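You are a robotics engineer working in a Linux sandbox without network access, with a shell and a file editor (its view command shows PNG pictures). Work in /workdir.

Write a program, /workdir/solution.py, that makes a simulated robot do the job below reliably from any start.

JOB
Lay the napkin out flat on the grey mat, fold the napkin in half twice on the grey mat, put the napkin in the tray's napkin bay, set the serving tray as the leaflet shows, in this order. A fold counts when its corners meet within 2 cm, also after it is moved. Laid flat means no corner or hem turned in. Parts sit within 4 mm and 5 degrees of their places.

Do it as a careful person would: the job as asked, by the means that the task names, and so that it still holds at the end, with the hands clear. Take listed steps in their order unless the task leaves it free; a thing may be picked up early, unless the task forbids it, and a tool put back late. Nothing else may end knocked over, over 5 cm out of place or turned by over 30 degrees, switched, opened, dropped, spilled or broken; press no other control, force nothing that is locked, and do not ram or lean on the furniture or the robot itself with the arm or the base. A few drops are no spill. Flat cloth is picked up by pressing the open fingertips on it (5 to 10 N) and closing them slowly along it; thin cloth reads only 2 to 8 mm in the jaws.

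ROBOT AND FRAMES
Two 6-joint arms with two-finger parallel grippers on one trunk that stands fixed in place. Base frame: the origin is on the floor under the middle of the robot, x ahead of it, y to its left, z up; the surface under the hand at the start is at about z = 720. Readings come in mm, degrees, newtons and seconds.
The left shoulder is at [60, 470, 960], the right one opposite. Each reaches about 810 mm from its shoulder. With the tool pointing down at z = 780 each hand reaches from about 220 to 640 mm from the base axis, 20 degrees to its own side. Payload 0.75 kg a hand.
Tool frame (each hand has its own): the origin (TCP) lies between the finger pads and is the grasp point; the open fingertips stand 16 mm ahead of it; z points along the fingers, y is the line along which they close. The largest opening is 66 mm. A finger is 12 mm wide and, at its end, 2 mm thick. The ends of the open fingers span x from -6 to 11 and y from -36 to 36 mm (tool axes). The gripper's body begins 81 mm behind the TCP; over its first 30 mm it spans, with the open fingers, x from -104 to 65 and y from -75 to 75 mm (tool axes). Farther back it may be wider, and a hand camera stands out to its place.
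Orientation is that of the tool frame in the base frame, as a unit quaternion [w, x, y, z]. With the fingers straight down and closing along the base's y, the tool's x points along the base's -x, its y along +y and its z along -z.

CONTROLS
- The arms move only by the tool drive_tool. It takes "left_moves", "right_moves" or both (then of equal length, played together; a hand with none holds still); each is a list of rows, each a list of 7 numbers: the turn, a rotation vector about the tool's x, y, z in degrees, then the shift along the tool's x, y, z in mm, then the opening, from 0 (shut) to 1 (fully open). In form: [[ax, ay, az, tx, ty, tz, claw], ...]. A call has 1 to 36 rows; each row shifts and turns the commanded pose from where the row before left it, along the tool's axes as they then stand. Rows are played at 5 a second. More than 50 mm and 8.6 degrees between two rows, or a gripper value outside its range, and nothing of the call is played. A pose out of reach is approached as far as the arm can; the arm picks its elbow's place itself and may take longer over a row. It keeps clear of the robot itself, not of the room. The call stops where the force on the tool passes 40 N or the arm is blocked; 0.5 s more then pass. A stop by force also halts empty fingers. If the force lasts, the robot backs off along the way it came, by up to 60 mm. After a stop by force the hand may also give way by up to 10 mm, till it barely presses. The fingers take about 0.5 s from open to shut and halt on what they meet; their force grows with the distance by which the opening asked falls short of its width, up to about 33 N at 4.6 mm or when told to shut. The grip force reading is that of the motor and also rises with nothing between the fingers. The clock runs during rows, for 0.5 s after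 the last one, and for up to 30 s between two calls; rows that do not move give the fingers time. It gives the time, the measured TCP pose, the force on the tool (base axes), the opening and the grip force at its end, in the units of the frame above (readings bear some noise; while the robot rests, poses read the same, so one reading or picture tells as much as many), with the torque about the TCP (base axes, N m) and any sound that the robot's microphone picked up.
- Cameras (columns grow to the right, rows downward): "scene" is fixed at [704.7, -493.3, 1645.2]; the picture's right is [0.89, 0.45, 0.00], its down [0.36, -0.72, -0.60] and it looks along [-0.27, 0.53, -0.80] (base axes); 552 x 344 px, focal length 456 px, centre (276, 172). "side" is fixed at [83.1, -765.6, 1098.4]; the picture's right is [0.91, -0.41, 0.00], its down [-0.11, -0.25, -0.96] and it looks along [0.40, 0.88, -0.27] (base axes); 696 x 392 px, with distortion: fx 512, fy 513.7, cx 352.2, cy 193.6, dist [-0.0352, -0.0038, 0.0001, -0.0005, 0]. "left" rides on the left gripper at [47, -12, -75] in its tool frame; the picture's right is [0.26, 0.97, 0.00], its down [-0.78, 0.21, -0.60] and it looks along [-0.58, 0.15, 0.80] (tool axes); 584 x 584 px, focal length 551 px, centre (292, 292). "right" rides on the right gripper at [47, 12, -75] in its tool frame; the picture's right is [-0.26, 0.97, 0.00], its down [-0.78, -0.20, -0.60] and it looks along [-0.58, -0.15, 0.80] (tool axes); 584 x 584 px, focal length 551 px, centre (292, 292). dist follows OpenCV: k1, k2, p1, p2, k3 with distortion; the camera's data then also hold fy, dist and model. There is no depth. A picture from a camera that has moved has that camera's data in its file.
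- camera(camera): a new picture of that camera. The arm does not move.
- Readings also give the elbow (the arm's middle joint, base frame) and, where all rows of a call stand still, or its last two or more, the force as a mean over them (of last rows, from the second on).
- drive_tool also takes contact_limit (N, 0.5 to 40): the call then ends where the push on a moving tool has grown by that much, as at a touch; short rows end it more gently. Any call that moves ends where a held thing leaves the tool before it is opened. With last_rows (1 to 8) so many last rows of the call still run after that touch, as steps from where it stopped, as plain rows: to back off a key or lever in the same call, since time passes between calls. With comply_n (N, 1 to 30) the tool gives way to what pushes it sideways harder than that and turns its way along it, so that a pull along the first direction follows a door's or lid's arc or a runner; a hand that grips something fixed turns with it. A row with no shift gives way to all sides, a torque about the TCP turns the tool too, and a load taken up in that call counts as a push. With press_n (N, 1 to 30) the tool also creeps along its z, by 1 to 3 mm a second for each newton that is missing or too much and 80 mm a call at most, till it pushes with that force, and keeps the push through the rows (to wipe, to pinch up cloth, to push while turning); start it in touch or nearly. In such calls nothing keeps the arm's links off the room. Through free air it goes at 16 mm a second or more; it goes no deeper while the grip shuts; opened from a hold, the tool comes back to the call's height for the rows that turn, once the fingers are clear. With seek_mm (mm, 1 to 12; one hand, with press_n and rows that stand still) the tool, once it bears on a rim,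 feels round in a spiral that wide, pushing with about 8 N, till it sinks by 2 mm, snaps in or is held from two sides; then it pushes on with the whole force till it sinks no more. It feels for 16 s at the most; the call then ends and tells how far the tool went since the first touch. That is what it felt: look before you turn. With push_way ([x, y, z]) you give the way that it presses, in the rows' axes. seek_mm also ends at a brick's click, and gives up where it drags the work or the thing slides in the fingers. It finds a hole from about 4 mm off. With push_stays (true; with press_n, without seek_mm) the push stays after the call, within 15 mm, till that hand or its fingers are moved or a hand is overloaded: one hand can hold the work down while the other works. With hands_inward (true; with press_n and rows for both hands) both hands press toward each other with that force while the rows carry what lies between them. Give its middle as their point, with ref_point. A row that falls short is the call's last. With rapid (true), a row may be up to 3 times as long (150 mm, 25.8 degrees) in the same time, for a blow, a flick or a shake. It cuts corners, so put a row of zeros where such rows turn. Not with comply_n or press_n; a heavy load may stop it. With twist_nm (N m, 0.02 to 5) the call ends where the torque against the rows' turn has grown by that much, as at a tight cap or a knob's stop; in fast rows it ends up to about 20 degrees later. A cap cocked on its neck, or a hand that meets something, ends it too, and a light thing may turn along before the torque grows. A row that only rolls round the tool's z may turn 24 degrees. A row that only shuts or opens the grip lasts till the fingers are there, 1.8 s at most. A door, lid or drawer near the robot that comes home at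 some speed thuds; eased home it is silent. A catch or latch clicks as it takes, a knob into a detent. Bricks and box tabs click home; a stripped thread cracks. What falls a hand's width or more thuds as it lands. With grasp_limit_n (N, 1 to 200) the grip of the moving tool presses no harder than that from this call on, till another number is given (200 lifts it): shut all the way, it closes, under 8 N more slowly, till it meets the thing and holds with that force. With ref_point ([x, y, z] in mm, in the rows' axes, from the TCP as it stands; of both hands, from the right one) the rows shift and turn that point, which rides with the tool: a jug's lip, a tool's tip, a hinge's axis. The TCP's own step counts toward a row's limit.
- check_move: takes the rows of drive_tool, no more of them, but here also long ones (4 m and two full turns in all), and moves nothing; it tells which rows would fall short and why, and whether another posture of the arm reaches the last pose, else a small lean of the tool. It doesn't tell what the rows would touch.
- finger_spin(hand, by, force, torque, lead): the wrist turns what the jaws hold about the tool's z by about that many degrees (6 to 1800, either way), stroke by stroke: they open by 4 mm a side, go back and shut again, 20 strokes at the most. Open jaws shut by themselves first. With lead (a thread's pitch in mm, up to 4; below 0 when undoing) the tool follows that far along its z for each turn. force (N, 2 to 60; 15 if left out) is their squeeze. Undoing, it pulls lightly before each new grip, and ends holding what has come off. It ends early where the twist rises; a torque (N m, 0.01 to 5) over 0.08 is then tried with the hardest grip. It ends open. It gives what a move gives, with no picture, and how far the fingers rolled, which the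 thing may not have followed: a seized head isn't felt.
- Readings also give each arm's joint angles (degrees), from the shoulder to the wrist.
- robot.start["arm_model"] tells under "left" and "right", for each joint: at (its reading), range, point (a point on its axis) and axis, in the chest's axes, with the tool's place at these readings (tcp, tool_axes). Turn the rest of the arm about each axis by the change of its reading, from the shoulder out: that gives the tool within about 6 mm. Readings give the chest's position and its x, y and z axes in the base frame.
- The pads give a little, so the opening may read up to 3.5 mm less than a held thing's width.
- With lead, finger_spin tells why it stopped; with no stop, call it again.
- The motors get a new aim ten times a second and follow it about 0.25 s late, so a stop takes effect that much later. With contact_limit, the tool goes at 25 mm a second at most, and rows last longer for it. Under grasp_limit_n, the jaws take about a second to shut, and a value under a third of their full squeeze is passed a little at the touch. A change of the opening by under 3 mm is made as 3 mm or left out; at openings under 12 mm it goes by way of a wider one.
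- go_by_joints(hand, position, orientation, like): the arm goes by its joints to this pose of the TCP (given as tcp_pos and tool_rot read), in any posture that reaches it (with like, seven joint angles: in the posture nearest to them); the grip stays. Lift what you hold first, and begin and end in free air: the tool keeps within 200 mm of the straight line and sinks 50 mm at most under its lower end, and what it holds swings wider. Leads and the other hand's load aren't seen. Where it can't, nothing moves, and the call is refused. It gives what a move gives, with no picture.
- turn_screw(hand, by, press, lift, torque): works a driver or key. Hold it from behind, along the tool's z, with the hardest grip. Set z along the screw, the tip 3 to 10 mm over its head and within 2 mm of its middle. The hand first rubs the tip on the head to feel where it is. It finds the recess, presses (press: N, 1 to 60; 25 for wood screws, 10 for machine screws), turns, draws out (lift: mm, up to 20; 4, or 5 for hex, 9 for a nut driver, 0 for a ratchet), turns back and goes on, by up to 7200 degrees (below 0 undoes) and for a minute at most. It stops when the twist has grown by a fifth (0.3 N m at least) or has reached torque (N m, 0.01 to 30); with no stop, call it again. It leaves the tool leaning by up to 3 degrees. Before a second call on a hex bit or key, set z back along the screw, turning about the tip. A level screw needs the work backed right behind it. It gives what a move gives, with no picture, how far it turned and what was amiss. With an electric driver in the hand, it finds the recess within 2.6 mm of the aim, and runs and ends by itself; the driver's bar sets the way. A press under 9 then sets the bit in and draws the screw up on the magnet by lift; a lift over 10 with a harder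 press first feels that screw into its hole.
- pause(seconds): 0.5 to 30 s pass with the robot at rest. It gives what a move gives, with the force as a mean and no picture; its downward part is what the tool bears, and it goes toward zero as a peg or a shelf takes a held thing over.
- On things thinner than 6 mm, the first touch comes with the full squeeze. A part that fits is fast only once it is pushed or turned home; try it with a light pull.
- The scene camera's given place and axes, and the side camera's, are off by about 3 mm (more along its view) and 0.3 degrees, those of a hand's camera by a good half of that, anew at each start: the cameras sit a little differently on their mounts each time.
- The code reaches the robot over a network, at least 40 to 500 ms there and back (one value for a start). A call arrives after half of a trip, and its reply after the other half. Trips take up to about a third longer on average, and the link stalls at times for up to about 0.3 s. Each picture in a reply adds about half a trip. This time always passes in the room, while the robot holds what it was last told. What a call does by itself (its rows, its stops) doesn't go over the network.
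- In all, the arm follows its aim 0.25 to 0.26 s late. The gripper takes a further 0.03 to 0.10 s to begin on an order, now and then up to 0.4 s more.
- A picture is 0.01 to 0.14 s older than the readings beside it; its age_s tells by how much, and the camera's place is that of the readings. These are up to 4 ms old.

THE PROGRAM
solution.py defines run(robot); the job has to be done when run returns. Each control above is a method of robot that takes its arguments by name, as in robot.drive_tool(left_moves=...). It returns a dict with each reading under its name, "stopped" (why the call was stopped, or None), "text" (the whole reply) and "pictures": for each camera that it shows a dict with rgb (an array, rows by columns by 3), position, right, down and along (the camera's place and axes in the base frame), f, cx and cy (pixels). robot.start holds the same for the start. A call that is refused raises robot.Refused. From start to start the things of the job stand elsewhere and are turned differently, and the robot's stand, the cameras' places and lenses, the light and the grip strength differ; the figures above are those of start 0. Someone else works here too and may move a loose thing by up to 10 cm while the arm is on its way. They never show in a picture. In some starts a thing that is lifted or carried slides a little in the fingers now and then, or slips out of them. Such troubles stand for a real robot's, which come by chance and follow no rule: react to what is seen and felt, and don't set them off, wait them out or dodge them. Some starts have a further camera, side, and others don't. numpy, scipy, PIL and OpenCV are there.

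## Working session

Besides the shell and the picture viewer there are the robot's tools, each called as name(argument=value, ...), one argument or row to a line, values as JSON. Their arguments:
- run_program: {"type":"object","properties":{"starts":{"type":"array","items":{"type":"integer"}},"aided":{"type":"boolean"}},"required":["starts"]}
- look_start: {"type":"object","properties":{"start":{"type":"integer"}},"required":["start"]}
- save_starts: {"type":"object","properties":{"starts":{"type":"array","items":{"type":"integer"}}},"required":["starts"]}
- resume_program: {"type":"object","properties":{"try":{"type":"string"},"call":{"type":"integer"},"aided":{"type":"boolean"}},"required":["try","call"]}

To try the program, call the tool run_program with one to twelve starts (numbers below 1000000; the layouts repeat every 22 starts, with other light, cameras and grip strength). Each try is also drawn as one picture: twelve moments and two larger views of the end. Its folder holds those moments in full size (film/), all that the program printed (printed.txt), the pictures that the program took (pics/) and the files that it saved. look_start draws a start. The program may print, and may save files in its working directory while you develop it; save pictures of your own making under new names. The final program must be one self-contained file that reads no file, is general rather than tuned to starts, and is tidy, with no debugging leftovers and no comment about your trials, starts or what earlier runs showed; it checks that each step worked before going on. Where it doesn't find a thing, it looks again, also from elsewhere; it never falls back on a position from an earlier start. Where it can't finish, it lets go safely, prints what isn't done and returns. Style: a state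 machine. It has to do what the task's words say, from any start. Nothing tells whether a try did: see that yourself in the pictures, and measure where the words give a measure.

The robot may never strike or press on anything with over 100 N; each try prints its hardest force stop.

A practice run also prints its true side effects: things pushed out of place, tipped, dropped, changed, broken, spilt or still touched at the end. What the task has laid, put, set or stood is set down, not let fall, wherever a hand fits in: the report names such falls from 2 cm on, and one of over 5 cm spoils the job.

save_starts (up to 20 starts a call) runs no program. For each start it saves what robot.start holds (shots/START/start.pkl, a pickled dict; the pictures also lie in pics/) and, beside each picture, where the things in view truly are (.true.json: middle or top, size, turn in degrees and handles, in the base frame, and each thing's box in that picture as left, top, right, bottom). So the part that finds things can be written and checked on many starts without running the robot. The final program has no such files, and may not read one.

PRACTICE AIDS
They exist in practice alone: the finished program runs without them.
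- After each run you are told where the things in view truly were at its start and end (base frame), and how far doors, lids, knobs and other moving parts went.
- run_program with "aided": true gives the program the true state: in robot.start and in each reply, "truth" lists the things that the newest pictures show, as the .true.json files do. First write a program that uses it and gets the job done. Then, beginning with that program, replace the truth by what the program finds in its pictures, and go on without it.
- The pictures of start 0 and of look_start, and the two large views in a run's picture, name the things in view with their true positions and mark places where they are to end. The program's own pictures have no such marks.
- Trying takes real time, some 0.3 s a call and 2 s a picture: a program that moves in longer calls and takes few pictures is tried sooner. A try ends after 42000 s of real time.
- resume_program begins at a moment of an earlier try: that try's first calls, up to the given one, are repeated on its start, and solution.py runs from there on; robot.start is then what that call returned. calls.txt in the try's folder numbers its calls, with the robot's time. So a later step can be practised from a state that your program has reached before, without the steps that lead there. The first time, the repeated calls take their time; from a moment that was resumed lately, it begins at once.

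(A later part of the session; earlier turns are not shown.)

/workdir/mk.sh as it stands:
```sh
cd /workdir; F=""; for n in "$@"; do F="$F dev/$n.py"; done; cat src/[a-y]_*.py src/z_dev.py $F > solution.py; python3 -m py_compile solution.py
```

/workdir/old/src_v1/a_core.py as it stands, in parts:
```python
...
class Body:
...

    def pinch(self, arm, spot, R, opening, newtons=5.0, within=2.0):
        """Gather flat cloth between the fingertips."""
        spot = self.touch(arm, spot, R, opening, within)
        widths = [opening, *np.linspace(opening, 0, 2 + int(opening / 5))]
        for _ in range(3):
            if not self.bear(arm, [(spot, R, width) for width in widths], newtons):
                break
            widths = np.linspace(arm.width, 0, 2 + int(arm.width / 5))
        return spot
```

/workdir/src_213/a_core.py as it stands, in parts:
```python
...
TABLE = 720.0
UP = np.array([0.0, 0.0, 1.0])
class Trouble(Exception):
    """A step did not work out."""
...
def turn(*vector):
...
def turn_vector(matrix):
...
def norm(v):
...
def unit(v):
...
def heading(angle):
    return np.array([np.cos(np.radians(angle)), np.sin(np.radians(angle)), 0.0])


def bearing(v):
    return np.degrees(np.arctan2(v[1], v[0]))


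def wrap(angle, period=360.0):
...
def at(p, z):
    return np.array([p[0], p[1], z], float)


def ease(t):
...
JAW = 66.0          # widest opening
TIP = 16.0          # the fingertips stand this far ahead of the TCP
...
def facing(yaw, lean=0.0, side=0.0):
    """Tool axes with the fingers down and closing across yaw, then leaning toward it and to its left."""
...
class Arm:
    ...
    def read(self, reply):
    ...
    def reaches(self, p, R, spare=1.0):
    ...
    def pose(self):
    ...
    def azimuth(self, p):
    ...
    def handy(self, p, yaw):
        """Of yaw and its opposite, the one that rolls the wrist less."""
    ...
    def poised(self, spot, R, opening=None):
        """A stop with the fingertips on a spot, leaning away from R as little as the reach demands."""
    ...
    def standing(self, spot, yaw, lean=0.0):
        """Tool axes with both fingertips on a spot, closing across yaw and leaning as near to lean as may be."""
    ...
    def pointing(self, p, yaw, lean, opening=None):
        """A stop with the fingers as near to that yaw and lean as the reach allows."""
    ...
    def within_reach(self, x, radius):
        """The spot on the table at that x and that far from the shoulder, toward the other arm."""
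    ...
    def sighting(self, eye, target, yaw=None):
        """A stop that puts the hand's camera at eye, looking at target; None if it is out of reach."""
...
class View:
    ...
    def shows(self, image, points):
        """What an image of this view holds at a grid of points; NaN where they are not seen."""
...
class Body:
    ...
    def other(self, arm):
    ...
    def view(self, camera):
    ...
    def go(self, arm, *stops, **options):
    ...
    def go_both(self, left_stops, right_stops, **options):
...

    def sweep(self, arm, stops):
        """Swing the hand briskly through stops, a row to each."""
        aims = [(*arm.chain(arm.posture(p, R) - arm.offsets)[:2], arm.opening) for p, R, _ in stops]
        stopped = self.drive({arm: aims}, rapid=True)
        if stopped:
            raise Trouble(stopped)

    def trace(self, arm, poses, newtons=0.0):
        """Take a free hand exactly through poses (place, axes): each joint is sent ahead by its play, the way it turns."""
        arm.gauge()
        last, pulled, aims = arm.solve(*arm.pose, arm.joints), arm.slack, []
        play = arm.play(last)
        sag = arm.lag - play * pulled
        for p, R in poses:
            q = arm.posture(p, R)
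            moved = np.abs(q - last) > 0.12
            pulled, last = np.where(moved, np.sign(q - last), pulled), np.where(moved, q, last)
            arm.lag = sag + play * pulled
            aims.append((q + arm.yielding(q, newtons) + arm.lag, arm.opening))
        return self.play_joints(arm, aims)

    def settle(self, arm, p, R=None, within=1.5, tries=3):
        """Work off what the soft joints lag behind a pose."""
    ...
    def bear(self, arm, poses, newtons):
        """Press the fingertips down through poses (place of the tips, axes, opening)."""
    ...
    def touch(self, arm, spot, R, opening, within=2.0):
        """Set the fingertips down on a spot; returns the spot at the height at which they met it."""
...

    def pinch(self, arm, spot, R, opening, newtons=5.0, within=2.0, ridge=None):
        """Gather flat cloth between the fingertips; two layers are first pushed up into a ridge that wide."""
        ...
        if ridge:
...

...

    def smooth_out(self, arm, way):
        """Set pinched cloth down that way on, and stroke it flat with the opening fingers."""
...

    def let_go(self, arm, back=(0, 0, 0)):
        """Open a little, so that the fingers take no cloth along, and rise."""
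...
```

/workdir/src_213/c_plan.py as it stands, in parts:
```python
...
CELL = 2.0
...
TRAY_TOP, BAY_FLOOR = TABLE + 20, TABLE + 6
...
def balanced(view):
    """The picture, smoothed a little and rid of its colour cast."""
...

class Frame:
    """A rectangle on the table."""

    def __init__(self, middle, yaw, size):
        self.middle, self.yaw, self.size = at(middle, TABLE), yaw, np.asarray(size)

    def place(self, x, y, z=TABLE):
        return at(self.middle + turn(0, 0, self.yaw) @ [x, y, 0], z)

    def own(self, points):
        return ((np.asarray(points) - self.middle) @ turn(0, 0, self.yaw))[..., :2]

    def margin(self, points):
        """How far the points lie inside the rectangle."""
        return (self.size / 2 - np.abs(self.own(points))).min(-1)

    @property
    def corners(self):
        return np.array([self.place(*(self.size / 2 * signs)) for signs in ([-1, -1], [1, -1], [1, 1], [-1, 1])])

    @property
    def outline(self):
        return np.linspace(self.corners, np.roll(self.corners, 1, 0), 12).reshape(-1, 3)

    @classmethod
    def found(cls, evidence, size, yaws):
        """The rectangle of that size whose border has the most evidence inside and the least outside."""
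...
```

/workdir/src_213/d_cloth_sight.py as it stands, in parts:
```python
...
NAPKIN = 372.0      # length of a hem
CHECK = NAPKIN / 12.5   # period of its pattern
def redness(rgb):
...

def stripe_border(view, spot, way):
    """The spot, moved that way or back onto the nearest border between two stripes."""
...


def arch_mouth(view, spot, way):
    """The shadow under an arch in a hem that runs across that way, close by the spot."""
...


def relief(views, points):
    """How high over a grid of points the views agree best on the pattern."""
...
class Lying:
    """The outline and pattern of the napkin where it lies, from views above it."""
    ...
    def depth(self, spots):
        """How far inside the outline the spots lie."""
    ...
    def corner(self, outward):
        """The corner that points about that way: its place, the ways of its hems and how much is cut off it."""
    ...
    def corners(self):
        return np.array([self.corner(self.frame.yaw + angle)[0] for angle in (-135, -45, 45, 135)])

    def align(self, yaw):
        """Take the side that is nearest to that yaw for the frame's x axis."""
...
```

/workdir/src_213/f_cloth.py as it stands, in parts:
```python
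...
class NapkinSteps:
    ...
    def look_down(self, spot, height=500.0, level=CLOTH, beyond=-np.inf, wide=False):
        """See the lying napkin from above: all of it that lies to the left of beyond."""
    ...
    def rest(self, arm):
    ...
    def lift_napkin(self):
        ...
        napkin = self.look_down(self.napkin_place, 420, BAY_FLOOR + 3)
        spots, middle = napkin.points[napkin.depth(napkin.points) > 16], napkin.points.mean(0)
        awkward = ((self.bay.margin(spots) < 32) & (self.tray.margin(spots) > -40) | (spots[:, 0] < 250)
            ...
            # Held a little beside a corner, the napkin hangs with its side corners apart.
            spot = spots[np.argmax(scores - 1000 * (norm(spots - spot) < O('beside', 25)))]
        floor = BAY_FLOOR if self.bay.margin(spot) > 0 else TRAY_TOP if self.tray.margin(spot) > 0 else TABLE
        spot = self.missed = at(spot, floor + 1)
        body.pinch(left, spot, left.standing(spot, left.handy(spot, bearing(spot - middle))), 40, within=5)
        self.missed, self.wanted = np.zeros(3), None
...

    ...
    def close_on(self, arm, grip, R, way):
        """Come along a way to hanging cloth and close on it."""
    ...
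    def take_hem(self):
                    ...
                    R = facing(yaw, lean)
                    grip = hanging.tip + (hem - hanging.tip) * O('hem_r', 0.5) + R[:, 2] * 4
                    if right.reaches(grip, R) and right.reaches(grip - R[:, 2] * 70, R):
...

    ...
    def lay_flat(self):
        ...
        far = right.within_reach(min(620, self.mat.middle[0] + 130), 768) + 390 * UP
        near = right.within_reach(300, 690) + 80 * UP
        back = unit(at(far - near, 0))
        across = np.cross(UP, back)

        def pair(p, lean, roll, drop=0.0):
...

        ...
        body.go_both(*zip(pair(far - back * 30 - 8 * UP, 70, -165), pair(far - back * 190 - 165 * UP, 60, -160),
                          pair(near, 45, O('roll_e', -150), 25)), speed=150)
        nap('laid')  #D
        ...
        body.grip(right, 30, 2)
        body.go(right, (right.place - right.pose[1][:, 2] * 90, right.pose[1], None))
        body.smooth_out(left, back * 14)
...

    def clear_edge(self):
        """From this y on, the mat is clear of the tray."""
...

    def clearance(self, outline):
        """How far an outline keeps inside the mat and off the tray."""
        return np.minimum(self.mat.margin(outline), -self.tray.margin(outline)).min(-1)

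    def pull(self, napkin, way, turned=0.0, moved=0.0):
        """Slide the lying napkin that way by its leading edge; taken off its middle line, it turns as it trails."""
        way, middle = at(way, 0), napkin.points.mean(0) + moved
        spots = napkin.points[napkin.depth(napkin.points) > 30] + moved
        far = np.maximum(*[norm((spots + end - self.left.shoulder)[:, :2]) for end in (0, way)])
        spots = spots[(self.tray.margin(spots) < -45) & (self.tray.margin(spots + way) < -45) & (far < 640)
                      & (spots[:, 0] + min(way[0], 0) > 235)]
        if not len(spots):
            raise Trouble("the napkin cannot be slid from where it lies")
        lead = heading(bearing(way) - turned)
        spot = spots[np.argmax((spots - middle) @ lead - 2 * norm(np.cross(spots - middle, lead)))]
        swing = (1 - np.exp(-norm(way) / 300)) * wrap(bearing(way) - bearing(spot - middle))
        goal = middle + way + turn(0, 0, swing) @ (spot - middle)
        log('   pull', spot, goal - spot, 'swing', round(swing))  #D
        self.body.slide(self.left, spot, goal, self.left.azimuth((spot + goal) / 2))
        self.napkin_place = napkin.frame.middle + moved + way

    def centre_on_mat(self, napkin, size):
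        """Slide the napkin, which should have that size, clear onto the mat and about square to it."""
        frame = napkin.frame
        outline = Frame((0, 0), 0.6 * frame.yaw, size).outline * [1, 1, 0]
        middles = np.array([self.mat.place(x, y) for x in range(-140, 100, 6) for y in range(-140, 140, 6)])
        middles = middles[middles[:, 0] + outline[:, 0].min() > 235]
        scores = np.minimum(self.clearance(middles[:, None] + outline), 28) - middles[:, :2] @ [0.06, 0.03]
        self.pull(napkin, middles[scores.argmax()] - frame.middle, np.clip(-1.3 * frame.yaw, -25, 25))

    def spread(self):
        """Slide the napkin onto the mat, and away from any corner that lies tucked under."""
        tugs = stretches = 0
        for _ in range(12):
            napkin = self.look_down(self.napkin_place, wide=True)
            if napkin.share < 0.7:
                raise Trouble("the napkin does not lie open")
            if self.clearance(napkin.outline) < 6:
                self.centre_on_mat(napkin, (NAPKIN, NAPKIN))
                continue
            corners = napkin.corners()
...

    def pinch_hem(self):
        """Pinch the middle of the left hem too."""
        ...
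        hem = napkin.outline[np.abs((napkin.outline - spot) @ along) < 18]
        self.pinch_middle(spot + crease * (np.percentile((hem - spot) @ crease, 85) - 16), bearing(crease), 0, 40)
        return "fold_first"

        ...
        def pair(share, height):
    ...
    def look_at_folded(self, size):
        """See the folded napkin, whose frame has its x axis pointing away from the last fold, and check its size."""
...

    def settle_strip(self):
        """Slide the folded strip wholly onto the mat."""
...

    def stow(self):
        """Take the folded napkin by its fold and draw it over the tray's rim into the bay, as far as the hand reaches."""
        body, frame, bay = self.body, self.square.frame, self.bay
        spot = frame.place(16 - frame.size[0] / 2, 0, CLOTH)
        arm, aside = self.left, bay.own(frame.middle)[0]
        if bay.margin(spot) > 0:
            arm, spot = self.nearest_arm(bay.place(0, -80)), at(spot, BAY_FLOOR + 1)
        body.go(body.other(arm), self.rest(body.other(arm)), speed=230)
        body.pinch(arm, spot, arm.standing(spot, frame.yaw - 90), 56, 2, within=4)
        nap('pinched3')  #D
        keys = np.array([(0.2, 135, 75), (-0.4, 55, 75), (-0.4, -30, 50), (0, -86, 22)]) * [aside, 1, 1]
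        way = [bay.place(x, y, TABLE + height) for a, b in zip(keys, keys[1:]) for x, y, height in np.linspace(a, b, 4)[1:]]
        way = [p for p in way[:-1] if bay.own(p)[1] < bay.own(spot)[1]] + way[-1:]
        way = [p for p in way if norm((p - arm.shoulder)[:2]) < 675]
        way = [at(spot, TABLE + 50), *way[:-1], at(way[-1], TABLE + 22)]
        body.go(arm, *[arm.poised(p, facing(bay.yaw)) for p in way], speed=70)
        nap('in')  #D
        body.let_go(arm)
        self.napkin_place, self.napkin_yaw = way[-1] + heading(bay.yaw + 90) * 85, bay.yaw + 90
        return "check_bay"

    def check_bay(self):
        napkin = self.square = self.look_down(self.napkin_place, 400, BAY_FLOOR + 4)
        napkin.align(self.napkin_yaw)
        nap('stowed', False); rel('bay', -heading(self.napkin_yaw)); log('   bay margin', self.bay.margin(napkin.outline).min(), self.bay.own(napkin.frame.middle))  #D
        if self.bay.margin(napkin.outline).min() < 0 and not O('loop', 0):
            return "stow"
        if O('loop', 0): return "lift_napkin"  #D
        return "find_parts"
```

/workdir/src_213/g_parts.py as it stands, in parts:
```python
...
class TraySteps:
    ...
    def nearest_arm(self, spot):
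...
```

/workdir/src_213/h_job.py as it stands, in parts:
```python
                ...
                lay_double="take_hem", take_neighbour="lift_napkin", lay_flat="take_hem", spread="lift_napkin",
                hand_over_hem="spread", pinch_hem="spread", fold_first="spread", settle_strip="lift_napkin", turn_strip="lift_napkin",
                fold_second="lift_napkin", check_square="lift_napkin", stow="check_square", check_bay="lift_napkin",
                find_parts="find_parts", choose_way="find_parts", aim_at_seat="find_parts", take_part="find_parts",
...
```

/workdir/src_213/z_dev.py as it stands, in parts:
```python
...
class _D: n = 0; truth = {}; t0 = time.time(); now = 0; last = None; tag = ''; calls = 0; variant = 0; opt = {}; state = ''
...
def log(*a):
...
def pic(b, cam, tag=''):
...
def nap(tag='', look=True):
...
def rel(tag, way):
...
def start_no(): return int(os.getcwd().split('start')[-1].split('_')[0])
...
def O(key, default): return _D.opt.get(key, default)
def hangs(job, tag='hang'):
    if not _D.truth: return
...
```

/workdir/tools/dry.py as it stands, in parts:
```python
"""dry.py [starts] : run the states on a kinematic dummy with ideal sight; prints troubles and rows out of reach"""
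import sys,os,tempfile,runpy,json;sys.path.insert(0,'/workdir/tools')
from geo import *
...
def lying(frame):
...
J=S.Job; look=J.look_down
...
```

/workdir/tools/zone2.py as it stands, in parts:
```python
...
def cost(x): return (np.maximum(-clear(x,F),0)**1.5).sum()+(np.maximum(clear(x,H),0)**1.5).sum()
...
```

```bash
cd /workdir; python3 - <<'E'
import re
def sub(path, old, new, count=1):
    s=open(path).read(); assert old in s, (path, old[:60]); open(path,'w').write(s.replace(old,new,count))
def between(path, a, b, new):
    s=open(path).read(); i=s.index(a); j=s.index(b,i) if b else len(s); open(path,'w').write(s[:i]+new+s[j:])
open('tools/ed.py','w').write('''def sub(path, old, new, count=1):
    path='/workdir/src/'+path; s=open(path).read(); assert old in s, (path, old[:60]); open(path,'w').write(s.replace(old,new,count))
def between(path, a, b, new):
    path='/workdir/src/'+path; s=open(path).read(); i=s.index(a); j=s.index(b,i) if b else len(s); open(path,'w').write(s[:i]+new+s[j:])
A,B,C,D,E,F,G,H,Z='a_core.py b_calib.py c_plan.py d_cloth_sight.py e_part_sight.py f_cloth.py g_parts.py h_job.py z_dev.py'.split()
''')
E
cat > /tmp/e.py <<'EOF'
import sys;sys.path.insert(0,'/workdir/tools')
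from ed import *
sub(A,'''    return np.array([np.cos(np.radians(angle)), np.sin(np.radians(angle)), 0.0])''','''    angle = np.radians(angle)
    return np.stack([np.cos(angle), np.sin(angle), 0 * angle], -1)''')
sub(A,'''    return np.degrees(np.arctan2(v[1], v[0]))''','''    return np.degrees(np.arctan2(v[..., 1], v[..., 0]))''')
between(A,'    def sweep(self','    def trace(self','')
between(A,'    def pinch(self','    def smooth_out','''    def pinch(self, arm, spot, R, opening, newtons=5.0, within=2.0):
        """Gather flat cloth between the fingertips."""
        spot = self.touch(arm, spot, R, opening, within)
        widths = [opening, *np.linspace(opening, 0, 2 + int(opening / 5))]
        for _ in range(3):
            if not self.bear(arm, [(spot, R, width) for width in widths], newtons):
                break
            widths = np.linspace(arm.width, 0, 2 + int(arm.width / 5))
        log('   pinch', spot, 'tips', arm.tips - spot, 'w', arm.width, 'F', arm.force)  #D
        self.check_grip(arm)

    def check_grip(self, arm, least=0.3, back=(0, 0, 0)):
        if arm.width < least:
            self.let_go(arm, back)
            raise Trouble("the fingers did not get hold of the cloth")

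    def nip(self, arm, spot, R, opening):
        """Close the fingertips on a spot without pressing down, so that they take only what stands higher."""
        p = spot - R[:, 2] * TIP
        self.go(arm, (p + 60 * UP, R, opening), (p + 26 * UP, R, opening), speed=160)
        self.trace(arm, [(p + rise * UP, R) for rise in (20, 16)])
        self.trace(arm, [(p + rise * UP, R) for rise in (10, 5, 2, 0)])
        pic(self, arm, 'nip'); log('   toe', arm.place - p)  #D
        self.grip(arm, 0, 5)
        log('   nip w', arm.width)  #D
        self.check_grip(arm)

    def arch(self, arm, spot, R):
        """Push cloth up into an arch between the fingertips and leave it standing; returns the height of its foot."""
        spot = self.touch(arm, spot, R, JAW, within=3)
        self.bear(arm, [(spot, R, width) for width in [JAW, *np.linspace(JAW, 40, 8)]], 12)
        self.bear(arm, [(spot + UP * rise, R, 40) for rise in (6, 12, 12)], 0)
        return spot[2]

    def scoop(self, arm, edge, way, depth):
        """Slip the lower of the slanted fingers that way under a raised edge, and close on it."""
        R, gape = facing(bearing(way) - 90, 0, 45), 54
        p = edge + unit(way + UP) * gape / 2 - R[:, 2] * TIP
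        self.go(arm, *[(p - way * 10 + rise * UP, R, gape) for rise in (55, 24)], speed=160)
        self.trace(arm, [(p - way * 10 + rise * UP, R) for rise in (18, 14)])
        self.trace(arm, [(p - way * 8 + rise * UP, R) for rise in (8, 3, 1)])
        self.trace(arm, [(p + way * run, R) for run in np.linspace(-6, depth, 5)])
        pic(self, arm, 'scoop'); log('   toe', arm.place - p)  #D
        self.grip(arm, 0, 4)
        log('   scoop w', arm.width)  #D

    def wipe(self, arm, spot, way):
        """Pin cloth on a spot with one fingertip, and sweep the other that way, close over it."""
        R = turn(np.cross(way, UP) * 5) @ arm.standing(spot, arm.handy(spot, bearing(way) + 90))
        line = R[:, 1] * np.sign(R[:, 1] @ way)
        spot = self.touch(arm, spot + line * 7, R, 14, within=4) - line * 7
        self.bear(arm, [(spot + line * width / 2, R, width) for width in np.linspace(14, JAW, 8)], 3)
        self.go(arm, (arm.place + 70 * UP, None, None))

    def slide(self, arm, spot, goal, turned=0.0):
        """Press the open fingertips on cloth and take it along to the goal, turning with it."""
        yaw = arm.azimuth((spot + goal) / 2)
        first, last = arm.standing(spot, yaw - turned / 2), arm.standing(goal, yaw + turned / 2)
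        way, spot = at(goal - spot, 0), self.touch(arm, spot, first, 40, within=6)
        self.bear(arm, [(spot + way * t, turn(turn_vector(last @ first.T) * t) @ first, 40)
                        for t in ease(np.linspace(0, 1, 4 + int(norm(way) / 18)))], 6)
        self.go(arm, (arm.place + 60 * UP, None, None))

''')
between(D,'def stripe_border','def arch_mouth','''def red_stripe(view, spot, way):
    """How far that way from a spot the middle of the nearest red stripe lies."""
    steps, rows = np.arange(-44.0, 45.0), np.arange(-30.0, 31.0, 2)[:, None]
    red = view.shows(redness(balanced(view)), spot + rows[..., None] * np.cross(way, UP) + steps[:, None] * way)
    weights = np.isfinite(red) * np.cos(steps / 90 * np.pi) ** 2 * np.cos(rows / 64 * np.pi) + 1e-9
    red = np.clip(np.nan_to_num(red), 0, 0.25)
    wave = ((red - np.average(red, 1, weights, keepdims=True)) * weights).sum(0) @ np.exp(-2j * np.pi / CHECK * steps)
    return -CHECK * np.angle(wave) / (2 * np.pi)


''')
sub(F,'''left.handy(spot, bearing(spot - middle))), 40, within=5)''','''left.handy(spot, bearing(spot - middle))), 40 if floor > TABLE else 58, within=5)''')
sub(F,"spots, middle = napkin.points[napkin.depth(napkin.points) > 16], napkin.points.mean(0)","middle = napkin.points.mean(0)\n        spots = napkin.points[napkin.depth(napkin.points) > (16 if self.tray.margin(middle) > 0 else 28)]")
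sub(F,"< O('beside', 25))","< 25)")
sub(F,"O('hem_r', 0.5)","0.5")
sub(F,'''        near = right.within_reach(300, 690) + 80 * UP
''','''        near = right.within_reach(300, 684) + 72 * UP
''')
sub(F,'''pair(near, 45, O('roll_e', -150), 25)), speed=150)''','''pair(near + back * 10, 45, -150, 15), pair(near - back * 28 - 30 * UP, 36, -150, 2)), speed=150)''')
sub(F,'''body.go(right, (right.place - right.pose[1][:, 2] * 90, right.pose[1], None))''','''body.go(right, (right.place - right.pose[1][:, 2] * 90 - back * 20, None, None))''')
between(F,'    def clear_edge','    def pinch_hem','''    def clearance(self, outline):
        """How far an outline keeps inside the mat and off the tray."""
        return np.minimum(self.mat.margin(outline), -self.tray.margin(outline)).min(-1)

    def pressable(self, spots):
        return (self.tray.margin(spots) < -45) & (norm((spots - self.left.shoulder)[..., :2]) < 640) & (spots[..., 0] > 235)

    def shift(self, napkin, size, cost):
        """Slide the napkin by that spot and way which bring it to the frame of least cost; it turns as it trails the fingers."""
        frame = napkin.frame
        spots = napkin.points[np.abs(napkin.depth(napkin.points) - 32) < CELL]
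        spots = spots[self.pressable(spots)]
        if not len(spots):
            raise Trouble("the napkin cannot be slid from where it lies")
        spots = spots[np.unique(bearing(spots - frame.middle) // 9, return_index=True)[1], None, None]
        lever, lead = norm(spots - frame.middle), bearing(spots - frame.middle)
        skew, run = np.arange(-56.0, 57, 4)[:, None], np.arange(20.0, 330, 8)
        trail = lever + frame.size @ frame.size / 12 / lever
        turned = skew - 2 * np.degrees(np.arctan(np.tan(np.radians(skew) / 2) * np.exp(-run / trail)))
        goals = spots + heading(lead + skew) * run[:, None]
        ends = Frame(goals - heading(lead + turned) * lever[..., None], frame.yaw + turned, size)
        costs = cost(ends) + 0.02 * run + 0.006 * skew ** 2 + 1e4 * ~self.pressable(goals)
        best = np.unravel_index(costs.argmin(), costs.shape)
        log('   shift', spots[best[0], 0, 0], goals[best], 'skew', skew[best[1]], 'to', ends.middle[best], round(ends.yaw[best]))  #D
        self.body.slide(self.left, spots[best[0], 0, 0], goals[best], turned[best])
        self.napkin_place, self.napkin_yaw = ends.middle[best], ends.yaw[best]

    def pull(self, napkin, way, moved=0.0):
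        """Slide the napkin straight that way by its leading edge."""
        way, middle = at(way, 0), napkin.points.mean(0) + moved
        spots = napkin.points[napkin.depth(napkin.points) > 30] + moved
        spots = spots[self.pressable(spots) & self.pressable(spots + way)]
        if not len(spots):
            raise Trouble("the napkin cannot be slid from where it lies")
        spot = spots[np.argmax((spots - middle) @ way - 2 * norm(np.cross(spots - middle, way)))]
        log('   pull', spot, way)  #D
        self.body.slide(self.left, spot, spot + way)
        self.napkin_place = napkin.frame.middle + moved + way

    def flat_cost(self, frame):
        """The open napkin should lie clear on the mat, and close to the right arm."""
        return 0.07 * norm(frame.middle - self.right.shoulder) - np.minimum(self.clearance(frame.outline), 24) \\
            + np.maximum(240 - frame.corners[..., 0].min(-1), 0)

    def turn_out(self, corner, out, cut):
        """Lift a corner that lies tucked under, and set it down tip first."""
        body, left = self.body, self.left
        spot = corner - out * (2 * cut + 14)
        R = left.standing(spot, left.handy(spot, bearing(out)))
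        body.pinch(left, spot, R, 50, within=4)
        body.go(left, left.poised(spot + out * 20 + 45 * UP, turn(np.cross(out, UP) * 25) @ R), speed=100)
        nap('ear'); pic(body, left, 'ear')  #D
        body.go(left, left.poised(spot + out * 12 + 24 * UP, R), speed=100)
        body.smooth_out(left, -out * 20)

    def spread(self):
        """Slide the napkin onto the mat and work out its ripples and turned corners."""
        tugs = stretches = 0
        ears = np.zeros(4, int)
        for _ in range(16):
            napkin = self.look_down(self.napkin_place, wide=True)
            if napkin.share < (0.84 if tugs else 0.7):
                raise Trouble("the napkin does not lie open")
            if self.clearance(napkin.outline) < 6:
                self.shift(napkin, (NAPKIN, NAPKIN), self.flat_cost)
                continue
            corners, hems, cuts = napkin.corners()
            lacks = NAPKIN - norm(corners - np.roll(corners, 1, 0))
            short, long = sorted(corners[2:] - corners[:2], key=norm)
            log('   sides', NAPKIN - lacks, 'cuts', np.round(cuts), 'diagonals', round(norm(short)), round(norm(long)))  #D
            open_wide, worst = napkin.share > 0.94 and lacks.max() < 12, cuts.argmax()
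            if cuts.max() < 13 and norm(long) - norm(short) > 10 and stretches < 2:
                # Ripples shorten one diagonal; they are drawn out from both of its ends.
                stretches, way = stretches + 1, unit(short) * 50
                self.pull(napkin, way)
                self.pull(napkin, -way, moved=way)
            elif open_wide and cuts.max() < 13:
                self.flat = napkin
                return "hand_over_hem"
            elif open_wide and ears[worst] < 4:
                ears[worst] += 1
                out = -unit(hems[worst].sum(0))
                log('   ear', worst, ears[worst])  #D
                if ears[worst] % 2:
                    self.body.wipe(self.left, corners[worst] - out * (2 * cuts[worst] + 20), out)
                else:
                    self.turn_out(corners[worst], out, cuts[worst])
            elif tugs < 3 and not open_wide:
                tugs, worst = tugs + 1, np.argmax(cuts + np.maximum(lacks, np.roll(lacks, -1)).clip(0))
                self.pull(napkin, unit(napkin.frame.middle - corners[worst]) * 80)
            else:
                break
        raise Trouble("the napkin does not lie flat")

    def pinch_middle(self, spot, across, R):
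        """Pinch the napkin close by a spot on its middle line, which has a red stripe on one side and a light one on the other."""
        body, left = self.body, self.left
        body.go(left, (spot - R[:, 2] * TIP + 50 * UP, R, JAW), speed=180)
        _D.tag = 'line!'  #D
        red = red_stripe(body.view(left), spot + UP, across)
        self.red_side = self.red_side or np.sign(red)
        off = wrap(red - self.red_side * CHECK / 4, CHECK)
        log('   line off', round(off, 1))  #D
        body.pinch(left, spot + across * off, R, 40, within=1.5)
        nap('pinched')  #D

    def hand_over_hem(self):
        """Pinch the middle of the right hem and give it, doubled, to the right hand."""
        body, left, right, corners = self.body, self.left, self.right, self.flat.corners()[0]
        hem = corners[:2].mean(0)
        crease = self.crease = unit(corners[2:].mean(0) - hem)
        yaw, spot, self.red_side = bearing(crease), hem + crease * 14, None
        self.pinch_middle(spot, np.cross(crease, UP), left.standing(spot, yaw - 180, 15))
        high = V('high', 100, 130)
        meeting = next(p for p in spot - np.outer(range(4, 500, 2), crease) if norm((p - right.shoulder)[:2]) < 742 + (high - 100) * 0.35)
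        raised, R = at(meeting, TABLE + high), left.pose[1]
        grip, level, _ = right.pointing(raised - 22 * UP, yaw, 66)
        body.go_both([left.poised(at(spot, TABLE + high), R), left.poised(raised, facing(yaw - 180, 42))],
                     [(grip - level[:, 2] * gap, level, JAW) for gap in (150, 100)], speed=110)
        body.settle(left, raised - left.pose[1][:, 2] * TIP, tries=1)
        nap('offered')  #D
        self.close_on(right, left.tips - 20 * UP - level[:, 2] * 3, level, level[:, 2] * 85)
        body.grip(left, 40, 2)
        body.go(left, (left.place + crease * 40 + 60 * UP, None, JAW))
        return "pinch_hem"

''')
sub(F,'''        self.pinch_middle(spot + crease * (np.percentile((hem - spot) @ crease, 85) - 16), bearing(crease), 0, 40)''','''        spot = spot + crease * (np.percentile((hem - spot) @ crease, 85) - 16)
        self.pinch_middle(spot, along, self.left.standing(spot, bearing(crease)))''')
between(F,'    def settle_strip','    def stow','''    def strip_room(self, frame):
        """How much room is to spare, at the tightest place, for folding the strip where it lies."""
        shoulder = at(self.left.shoulder, TABLE)
        return np.min([self.clearance(frame.outline) - 6, -self.tray.margin(frame.place(45, -NAPKIN / 2)) - 62,
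                       568 - norm(frame.place(45, -NAPKIN / 2 - 150) - shoulder),
                       625 - norm(frame.place(45, NAPKIN / 2 + 120) - shoulder), frame.place(-NAPKIN / 4, 150)[..., 0] - 310], 0)

    def settle_strip(self):
        """Slide the folded strip wholly onto the mat, to where the hand can fold it."""
        for _ in range(5):
            self.strip = self.look_at_folded((NAPKIN / 2, NAPKIN))
            log('   room', round(self.strip_room(self.strip.frame)))  #D
            if self.strip_room(self.strip.frame) > 0:
                return "take_end"
            self.shift(self.strip, (NAPKIN / 2, NAPKIN), lambda frame: -2 * np.minimum(self.strip_room(frame), 22))
        raise Trouble("the folded strip cannot be brought onto the mat")

    def take_end(self):
        """Raise an arch in the strip's right end and close on both layers of it."""
        body, left, corners = self.body, self.left, self.strip.corners()[0]
        way = unit(corners[2:].sum(0) - corners[:2].sum(0))
        side = np.cross(way, UP)
        rel('start', way)  #D
        end = corners[:2].mean(0) + side * 42
        R = left.standing(end + way * 26, bearing(way))
        self.level = body.arch(left, end + way * 26, R)
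        body.go(left, (left.place + 55 * UP - way * 25 + side * 12, R, JAW))
        _D.tag = 'arch!'  #D
        mouth = arch_mouth(body.view(left), at(end + side * 8, TABLE), way) + side * 2.5
        body.scoop(left, at(mouth, self.level + 1.5), way, 10)
        body.check_grip(left, 1.75, -way * 25)
        self.fold = mouth, way, (corners[2:].mean(0) - mouth) @ way
        return "fold_second"

    def fold_second(self):
        """Carry the strip's right end over onto its left one."""
        body, left, (mouth, way, length) = self.body, self.left, self.fold
        keys = (75, 75, 20), (190, 175, 0), (250, 135, -15), (314, 68, -30), (length - V('short', 6), 18, -34)
        body.go(left, *[left.poised(at(mouth + way * run, TABLE + height), facing(bearing(way) - 90, 0, pitch))
                        for run, height, pitch in keys], speed=100)
        nap('laid2'); rel('laid', way); log('   tips', (left.tips - mouth) @ way - length, length)  #D
        body.let_go(left, way * 25)
        self.napkin_place, self.napkin_yaw = self.strip.frame.middle + way * NAPKIN / 4, bearing(way)
        self.flaps = 0
        return "check_square"

    def look_closely(self, level):
        """See the twice folded napkin from three sides; returns its frame and its heights on a grid from its inmost corner."""
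        left, views = self.left, []
        out = heading(left.azimuth(self.napkin_place))
        for back, aside in ((60, -60), (160, 0), (60, 60)):
            eyes = [self.napkin_place + 350 * UP - out * (back + more) + np.cross(UP, out) * aside for more in range(0, 300, 20)]
            self.body.go(left, next(filter(None, (left.sighting(eye, self.napkin_place, bearing(out)) for eye in eyes))), speed=230)
            _D.tag = 'stereo'  #D
            views.append(self.body.view(left))
        self.square = Lying(views, level + 5)
        frame = self.square.align(self.napkin_yaw)
        self.napkin_place, self.napkin_yaw = frame.middle, frame.yaw
        steps = np.arange(0, NAPKIN / 2, CELL)
        nap('square', False); rel('end', heading(frame.yaw)); log('   frame', frame.middle, frame.size, round(frame.yaw))  #D
        return frame, relief(views, frame.place(steps - frame.size[0] / 2, frame.size[1] / 2 - steps[:, None], level))

    def check_square(self):
        """Check that the halves lie flat on each other; the corner that was not held may lie turned back on top."""
        frame, heights = self.look_closely(TABLE)
        steps = np.arange(len(heights)) * CELL
        rise = (heights - np.minimum.accumulate(np.where(steps > 24, heights, np.inf), 1))[:, steps < 110]
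        raised = (rise.max(1) > 7) & (steps < 168)
        row = np.flatnonzero(~raised & (steps >= 90))[0] - 13
        if steps[row] > 64 and self.flaps < 3:
            crest = rise[row].argmax()
            edge = np.flatnonzero(rise[row, :crest] < rise[row, crest] / 2)[-1]
            self.flap = steps[edge], steps[row], heights[row, crest] - rise[row, crest]
            log('   flap', np.array(self.flap), heights[row, 10:55].astype(int).tolist())  #D
            return "open_flap"
        log('   inside', np.percentile(heights[15:-8, 25:-8], (50, 90, 98)))  #D
        return "stow"

    def open_flap(self):
        """Take the turned corner by its hem and lay it out."""
        body, left, frame, (u, v, base) = self.body, self.left, self.square.frame, self.flap
        self.flaps += 1

        def place(u, v, height):
            return frame.place(u - frame.size[0] / 2, frame.size[1] / 2 - v, TABLE + height)

        body.nip(left, place(u + 11, v - 3, base + 3), facing(frame.yaw - 72, 0, 6), 44)
        far = np.hypot(u - 12, v) + 14
        keys = (88, 100, 60, 30, 0), (far - 45, 68, 85, 48, -8), (far - 15, 36, 58, 70, -28), (far, V('ve', 26), 16, 88, -42)
        body.go(left, *[left.poised(place(u, v, height), facing(frame.yaw - 90 + yaw, 0, pitch)) for u, v, height, yaw, pitch in keys], speed=100)
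        nap('laid3')  #D
        body.let_go(left, heading(frame.yaw + 90) * 25)
        return "check_square"

''')
between(C,'class Frame:','    @classmethod','''class Frame:
    """A rectangle on the table, or an array of them."""

    def __init__(self, middle, yaw, size):
        self.middle, self.yaw, self.size = at(middle, TABLE), yaw, np.asarray(size)

    def place(self, x, y, z=TABLE):
        x, y = np.asarray(x)[..., None], np.asarray(y)[..., None]
        return at(self.middle + heading(self.yaw) * x + heading(self.yaw + 90) * y, z)

    def own(self, points):
        return ((np.asarray(points) - self.middle) @ turn(0, 0, self.yaw))[..., :2]

    def margin(self, points):
        """How far the points lie inside the rectangle."""
        return (self.size / 2 - np.abs(self.own(points))).min(-1)

    @property
    def corners(self):
        return np.stack([self.place(*(self.size / 2 * signs)) for signs in ([-1, -1], [1, -1], [1, 1], [-1, 1])], -2)

    @property
    def outline(self):
        return np.concatenate(np.linspace(self.corners, np.roll(self.corners, 1, -2), 8, endpoint=False), -2)

''')
sub(A,'''    return np.array([p[0], p[1], z], float)''','''    return np.insert(np.asarray(p, float)[..., :2], 2, z, axis=-1)''')
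sub(H,'''settle_strip="lift_napkin", turn_strip="lift_napkin",
                fold_second="lift_napkin", check_square="lift_napkin",''','''settle_strip="lift_napkin", take_end="settle_strip",
                fold_second="settle_strip", check_square="lift_napkin", open_flap="check_square",''')
sub(Z,"def hangs(job","def V(key, *values): return _D.opt.get(key, values[(start_no() // 22 + _D.variant) % len(values)])\ndef hangs(job")
EOF
python3 /tmp/e.py; grep -n "\.outline\|\.corners\|body.slide\|bearing(\[\|bearing((" src/g_parts.py src/e_part_sight.py src/a_core.py src/h_job.py; cat tools/dry.py; grep -n "within_reach" -A4 src/a_core.py | head
```

```text
src/a_core.py:136:        spin = bearing((turn(0, -pitch, 0) @ rest)[:, 0])
src/a_core.py:245:        return -back, bearing((swing.T @ local @ FINGERS_DOWN)[:, 0]), side
"""dry.py [starts] : run the states on a kinematic dummy with ideal sight; prints troubles and rows out of reach"""
import sys,os,tempfile,runpy,json;sys.path.insert(0,'/workdir/tools')
from geo import *
d=tempfile.mkdtemp(suffix='_start0'); os.chdir(d)
G={'__name__':'sol'}; exec(compile(open('/workdir/solution.py').read(),'solution.py','exec'),G); S=types.SimpleNamespace(**G)
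UP=S.UP
class Fake:
    class Refused(Exception): pass
    def __init__(s,no):
        s.start=dict(load(no)); s.st={k:v for k,v in s.start.items() if k not in('pictures','text','arm_model')}
        s.arms={n:S.Arm(n,s.start) for n in('left','right')}; s.pose={n:a.read_pose for n,a in s.arms.items()}; s.said=set(); s.near=1e9; s.track=[]
    def say(s,*a):
        if (S._D.state,a[0],a[1]) not in s.said: s.said.add((S._D.state,a[0],a[1])); print('   ',S._D.state,*a)
    def rep(s): return dict(s.st,stopped=None,text='')
    def drive_tool(s,**kw):
        n_=len(kw.get('left_moves',kw.get('right_moves')))
        for k in range(n_):
          for n,a in s.arms.items():
            if n+'_moves' not in kw: continue
            r=kw[n+'_moves'][k]; P,R=s.pose[n]; q=np.array(s.st[n+'_joint angles'])[a.MOVING]
            if max(np.linalg.norm(r[:3])/8.6,np.linalg.norm(r[3:6])/50)>(3 if kw.get('rapid') else 1): s.say('long row',n,r)
            P=P+R@r[3:6]; R=R@S.turn(r[:3]); s.st[n+'_grip_width']=max(r[6]*66,1.2)
            if not a.reaches(P,R,0): s.say('unreachable',n,P,a.solve(P,R))
            q2=a.solve(P,R,q)
            if q2 is not None:
                if abs(q2-q).max()>30: s.say('jump',n,q,q2)
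                q=q2
            s.pose[n]=(P,R); x,y,z,w=Rot.from_matrix(R).as_quat()
            s.st.update({n+'_tcp_pos':P,n+'_tool_rot':[w,x,y,z],n+'_joint angles':np.insert(q,2,0)})
          B={n:s.balls(n) for n in s.arms}; g=(np.linalg.norm(B['left'][:,None,:3]-B['right'][None,:,:3],axis=-1)-B['left'][:,None,3]-B['right'][None,:,3]).min()
          if g<10: s.say('arms near','',round(g),s.pose['left'][0],s.pose['right'][0])
          for n in B:
              low=(B[n][2:,2]-B[n][2:,3]).min()
              if low<742: s.say('body low',n,round(low),s.pose[n][0])
          s.track.append((S._D.state,B))
        s.st['time']+=0.5+0.2*n_
        return s.rep()
    def balls(s,n):
        a=s.arms[n]; P,R=s.pose[n]; q=np.array(s.st[n+'_joint angles'])[a.MOVING]; pl=a.chain(q)[3]
        H=np.array([[0,0,8,8],[0,0,-40,26],[-30,0,-96,44],[0,0,-96,38],[0,0,-150,35],[0,0,-200,35],[0,60,-96,20],[0,-60,-96,20],[55,-12*a.side,-85,28]],float)
        return np.array([[*(P+R@h[:3]),h[3]] for h in H]+[[*(pl[2]+(pl[3]-pl[2])*t),35] for t in np.linspace(0,1,7)])
    def pause(s,seconds): s.st['time']+=seconds; return s.rep()
    def camera(s,camera): return dict(pictures={camera:s.start['pictures']['left']},text='')
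rng=np.random.default_rng(int(os.environ.get('SEED',0)))
def lying(frame):
    def mosaic(views,images,points):
        u=frame.own(points); m=frame.margin(points)>0
        return np.where(m,0.03+0.1*((np.sin(u[...,0]/S.CHECK*2*np.pi)>0)*1.0+(np.sin(u[...,1]/S.CHECK*2*np.pi)>0)),0).astype(np.float32)
    G['mosaic']=mosaic
class Hang:
    def __init__(s,views,grip):
        s.tip=grip+[*rng.uniform(-55,55,2),-(Hang.L.pop(0) if Hang.L else 490)]; s.sure=True; s.h=S.heading(rng.uniform(0,180))
    def section(s,h): return s.tip+UP*h,s.h*h
G['Hanging']=Hang; G['gaps']=lambda:[0]; G['save_state']=lambda *a:None; G['pickle']=types.SimpleNamespace(dump=lambda *a:None,load=pickle.load)
J=S.Job; look=J.look_down
def look_down(self,spot,*a,**k):
    st=S._D.state; N=S.NAPKIN; F=S.Frame; j=rng.uniform(-10,10,3)*[1,1,0]; y=rng.uniform(-4,4)
    if st=='lift_napkin': f=F(self.napkin_place,0,(160,160))
    elif st=='take_neighbour':
        c=S.at(self.right.tips,720)+S.heading(rng.uniform(105,125))*rng.uniform(180,310); w=S.bearing(self.right.tips-c); f=F(c+S.heading(w+45)*140,w,(198,198))
    elif st=='spread':
        self.n=getattr(self,'n',0)+1; f=F(self.napkin_place+j,(-17 if self.n==1 else -7)+y,(N,N))
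    elif st=='pinch_hem': f=F(S.at(self.right.tips,720)+self.crease*(N/2-20),S.bearing(self.crease)-90,(N,N))
    elif st=='settle_strip':
        self.m=getattr(self,'m',0)+1; f=F(self.napkin_place+j,self.napkin_yaw+y*(self.m>1),(N/2,N))
    elif st=='turn_strip': f=F(self.napkin_place+j,self.napkin_yaw+y,(N/2,N))
    elif st=='fold_second': f=F(S.at(self.right.tips,720)+self.crease*40,S.bearing(self.crease),(N/2,N))
    else: f=F(self.napkin_place+j,self.napkin_yaw+y,(N/2,N/2))
    lying(f); return look(self,spot,*a,**k)
J.look_down=look_down
if __name__=='__main__':
  for no in eval(sys.argv[1]):
    Hang.L=[300,300] if no%2 else []; T=truth(no); r=Fake(no); S._D.opt={'troubles':0,**(json.loads(sys.argv[2]) if len(sys.argv)>2 else {})}; job=J(S.dev_body(r)); S._D.begun=0; print('start',no)
    t=T['serving tray']; job.tray=S.Frame(t['centre'],t['yaw']+90,S.TRAY_SIZE); job.mat=S.Frame(T['grey mat'].get('top') or T['grey mat']['centre'],0,S.MAT_SIZE); job.napkin_place=job.tray.place(-30,0)
    job.run(S._D.opt.get('begin','lift_napkin')); print('    time',round(r.st['time']))
292:    def within_reach(self, x, radius):
293-        """The spot on the table at that x and that far from the shoulder, toward the other arm."""
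294-        across = np.sqrt(radius ** 2 - (x - self.shoulder[0]) ** 2)
295-        return np.array([x, self.shoulder[1] - self.side * across, TABLE])
296-
```

```bash
cd /workdir; cat > /tmp/e.py <<'EOF'
import sys;sys.path.insert(0,'/workdir/tools')
from ed import *
sub(D,'''        return np.array([self.corner(self.frame.yaw + angle)[0] for angle in (-135, -45, 45, 135)])''','''        """What corner() tells, for all four in the order of the frame's."""
        return [np.array(values) for values in zip(*[self.corner(self.frame.yaw + angle) for angle in (-135, -45, 45, 135)])]''')
between(F,'    def stow',None,'''    def stow(self):
        """Take the folded napkin by its fold and draw it over the tray's rim into the bay, as far as the hand reaches."""
        body, left, frame, bay = self.body, self.left, self.square.frame, self.bay
        edge, way = frame.place(-frame.size[0] / 2, 0, self.level), heading(frame.yaw)
        how = V('how', 0, 1); log('   how', how)  #D
        if how == 0:
            body.scoop(left, edge + UP, way, 14)
        elif how == 1:
            body.nip(left, edge + way * 14 + 3 * UP, left.standing(edge, frame.yaw - 90), 50)
        else:
            body.pinch(left, edge + way * 16, left.standing(edge, frame.yaw - 90), 56, 2, within=4)
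        body.check_grip(left)
        nap('pinched3'); rel('pinched', way)  #D
        ys = np.arange(min(bay.own(edge)[1] - 60, 250), -91, -5)
        last = ys[norm((bay.place(0, ys) - left.shoulder)[:, :2]) < 672][-1]
        stops = [left.poised(at(edge - way * 10, TABLE + 55), facing(frame.yaw - 90, 0, 30 if how == 0 else 15))]
        stops += [left.poised(bay.place(0, y, TABLE + height), facing(bay.yaw, 0, 25))
                  for y, height in ((ys[0], 62), (135, 68), ((135 + last) / 2, 58), (last, 24))]
        body.go(left, *stops, speed=90)
        nap('in')  #D
        body.let_go(left)
        self.napkin_place, self.napkin_yaw, self.nudges = bay.place(0, last + 85), bay.yaw + 90, 0
        return "check_bay"

    def check_bay(self):
        """Slide the napkin until it lies wholly in the bay."""
        body, bay = self.body, self.bay
        frame, heights = self.look_closely(BAY_FLOOR)
        log('   bay margin', round(bay.margin(self.square.outline).min()), bay.own(frame.middle), round(frame.yaw - 90 - bay.yaw), np.percentile(heights[15:-8, 25:-8], (50, 90, 98)))  #D
        if bay.margin(self.square.outline).min() > 3 or self.nudges > 3:
            return "find_parts"
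        way = bay.middle - frame.middle
        spot = frame.middle + unit(way) * 52 + (BAY_FLOOR + 2 - TABLE) * UP
        arm, self.nudges = self.nearest_arm(spot + way), self.nudges + 1
        body.go(body.other(arm), self.rest(body.other(arm)), speed=230)
        body.slide(arm, spot, spot + way)
        body.go(arm, self.rest(arm), speed=230)
        return "check_bay"
''')
EOF
python3 /tmp/e.py; python3 - <<'E'
s=open('/workdir/tools/dry.py').read()
s=s.replace("J.look_down=look_down","""J.look_down=look_down
close=J.look_closely
def look_closely(self,level):
    lying(S.Frame(self.napkin_place,self.napkin_yaw,(186,186))); H=np.full((93,93),2.)
    if S._D.state=='check_square' and not self.flaps: H[:76,30:50]=15
    G['relief']=lambda *a:H; return close(self,level)
J.look_closely=look_closely; G['arch_mouth']=lambda v,spot,way:spot; G['red_stripe']=lambda *a:7.4""").replace("max(r[6]*66,1.2)","max(r[6]*66,2.2)")
open('/workdir/tools/dry.py','w').write(s)
E
sh mk.sh main; time python3 tools/dry.py "range(22)" '{"until":"find_parts"}' 2>&1 | cut -c1-170
```

```text
start 0
    lift_napkin unreachable left [269.8  67.8 736.1] [ 59.4  40.6  95.   10.   44.2 -75.4]
lay_flat: the right hand cannot reach [273. 179. 762.]
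    time 77
start 1
lift_napkin: the left hand cannot stand at [344. -62. 727.]
    time 5
start 2
lay_flat: the right hand cannot reach [274. 180. 762.]
    time 77
start 3
lay_flat: the right hand cannot reach [274. 180. 762.]
    time 136
start 4
lay_flat: the right hand cannot reach [274. 180. 762.]
    time 74
start 5
lay_flat: the right hand cannot reach [274. 180. 762.]
    time 135
start 6
    lift_napkin unreachable left [292.3 -78.6 710.2] [ 63.9  70.3  38.6  10.1  69.  -74.5]
lay_flat: the right hand cannot reach [274. 180. 762.]
    time 78
start 7
lay_flat: the right hand cannot reach [274. 180. 762.]
    time 134
start 8
lay_flat: the right hand cannot reach [274. 180. 762.]
    time 77
start 9
lift_napkin: the left hand cannot stand at [388. -28. 727.]
    time 5
start 10
lay_flat: the right hand cannot reach [274. 180. 762.]
    time 81
start 11
lay_flat: the right hand cannot reach [274. 180. 762.]
    time 134
start 12
lay_flat: the right hand cannot reach [274. 180. 762.]
    time 75
start 13
lift_napkin: the left hand cannot stand at [392. -40. 727.]
    time 5
start 14
lay_flat: the right hand cannot reach [274. 180. 762.]
    time 76
start 15
lay_flat: the right hand cannot reach [274. 180. 762.]
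    time 136
start 16
lay_flat: the right hand cannot reach [274. 180. 762.]
    time 77
start 17
lay_flat: the right hand cannot reach [273. 179. 762.]
    time 134
start 18
    lift_napkin unreachable left [284.7 110.  749.2] [ 58.   34.3 104.3  -0.   39.3 -61.9]
lay_flat: the right hand cannot reach [273. 179. 762.]
    time 80
start 19
lay_flat: the right hand cannot reach [274. 180. 762.]
    time 138
start 20
lift_napkin: the left hand cannot stand at [340. -70. 727.]
    time 5
start 21
lay_flat: the right hand cannot reach [274. 180. 762.]
    time 134
real	0m24.620s
user	0m25.212s
sys	0m0.565s
```

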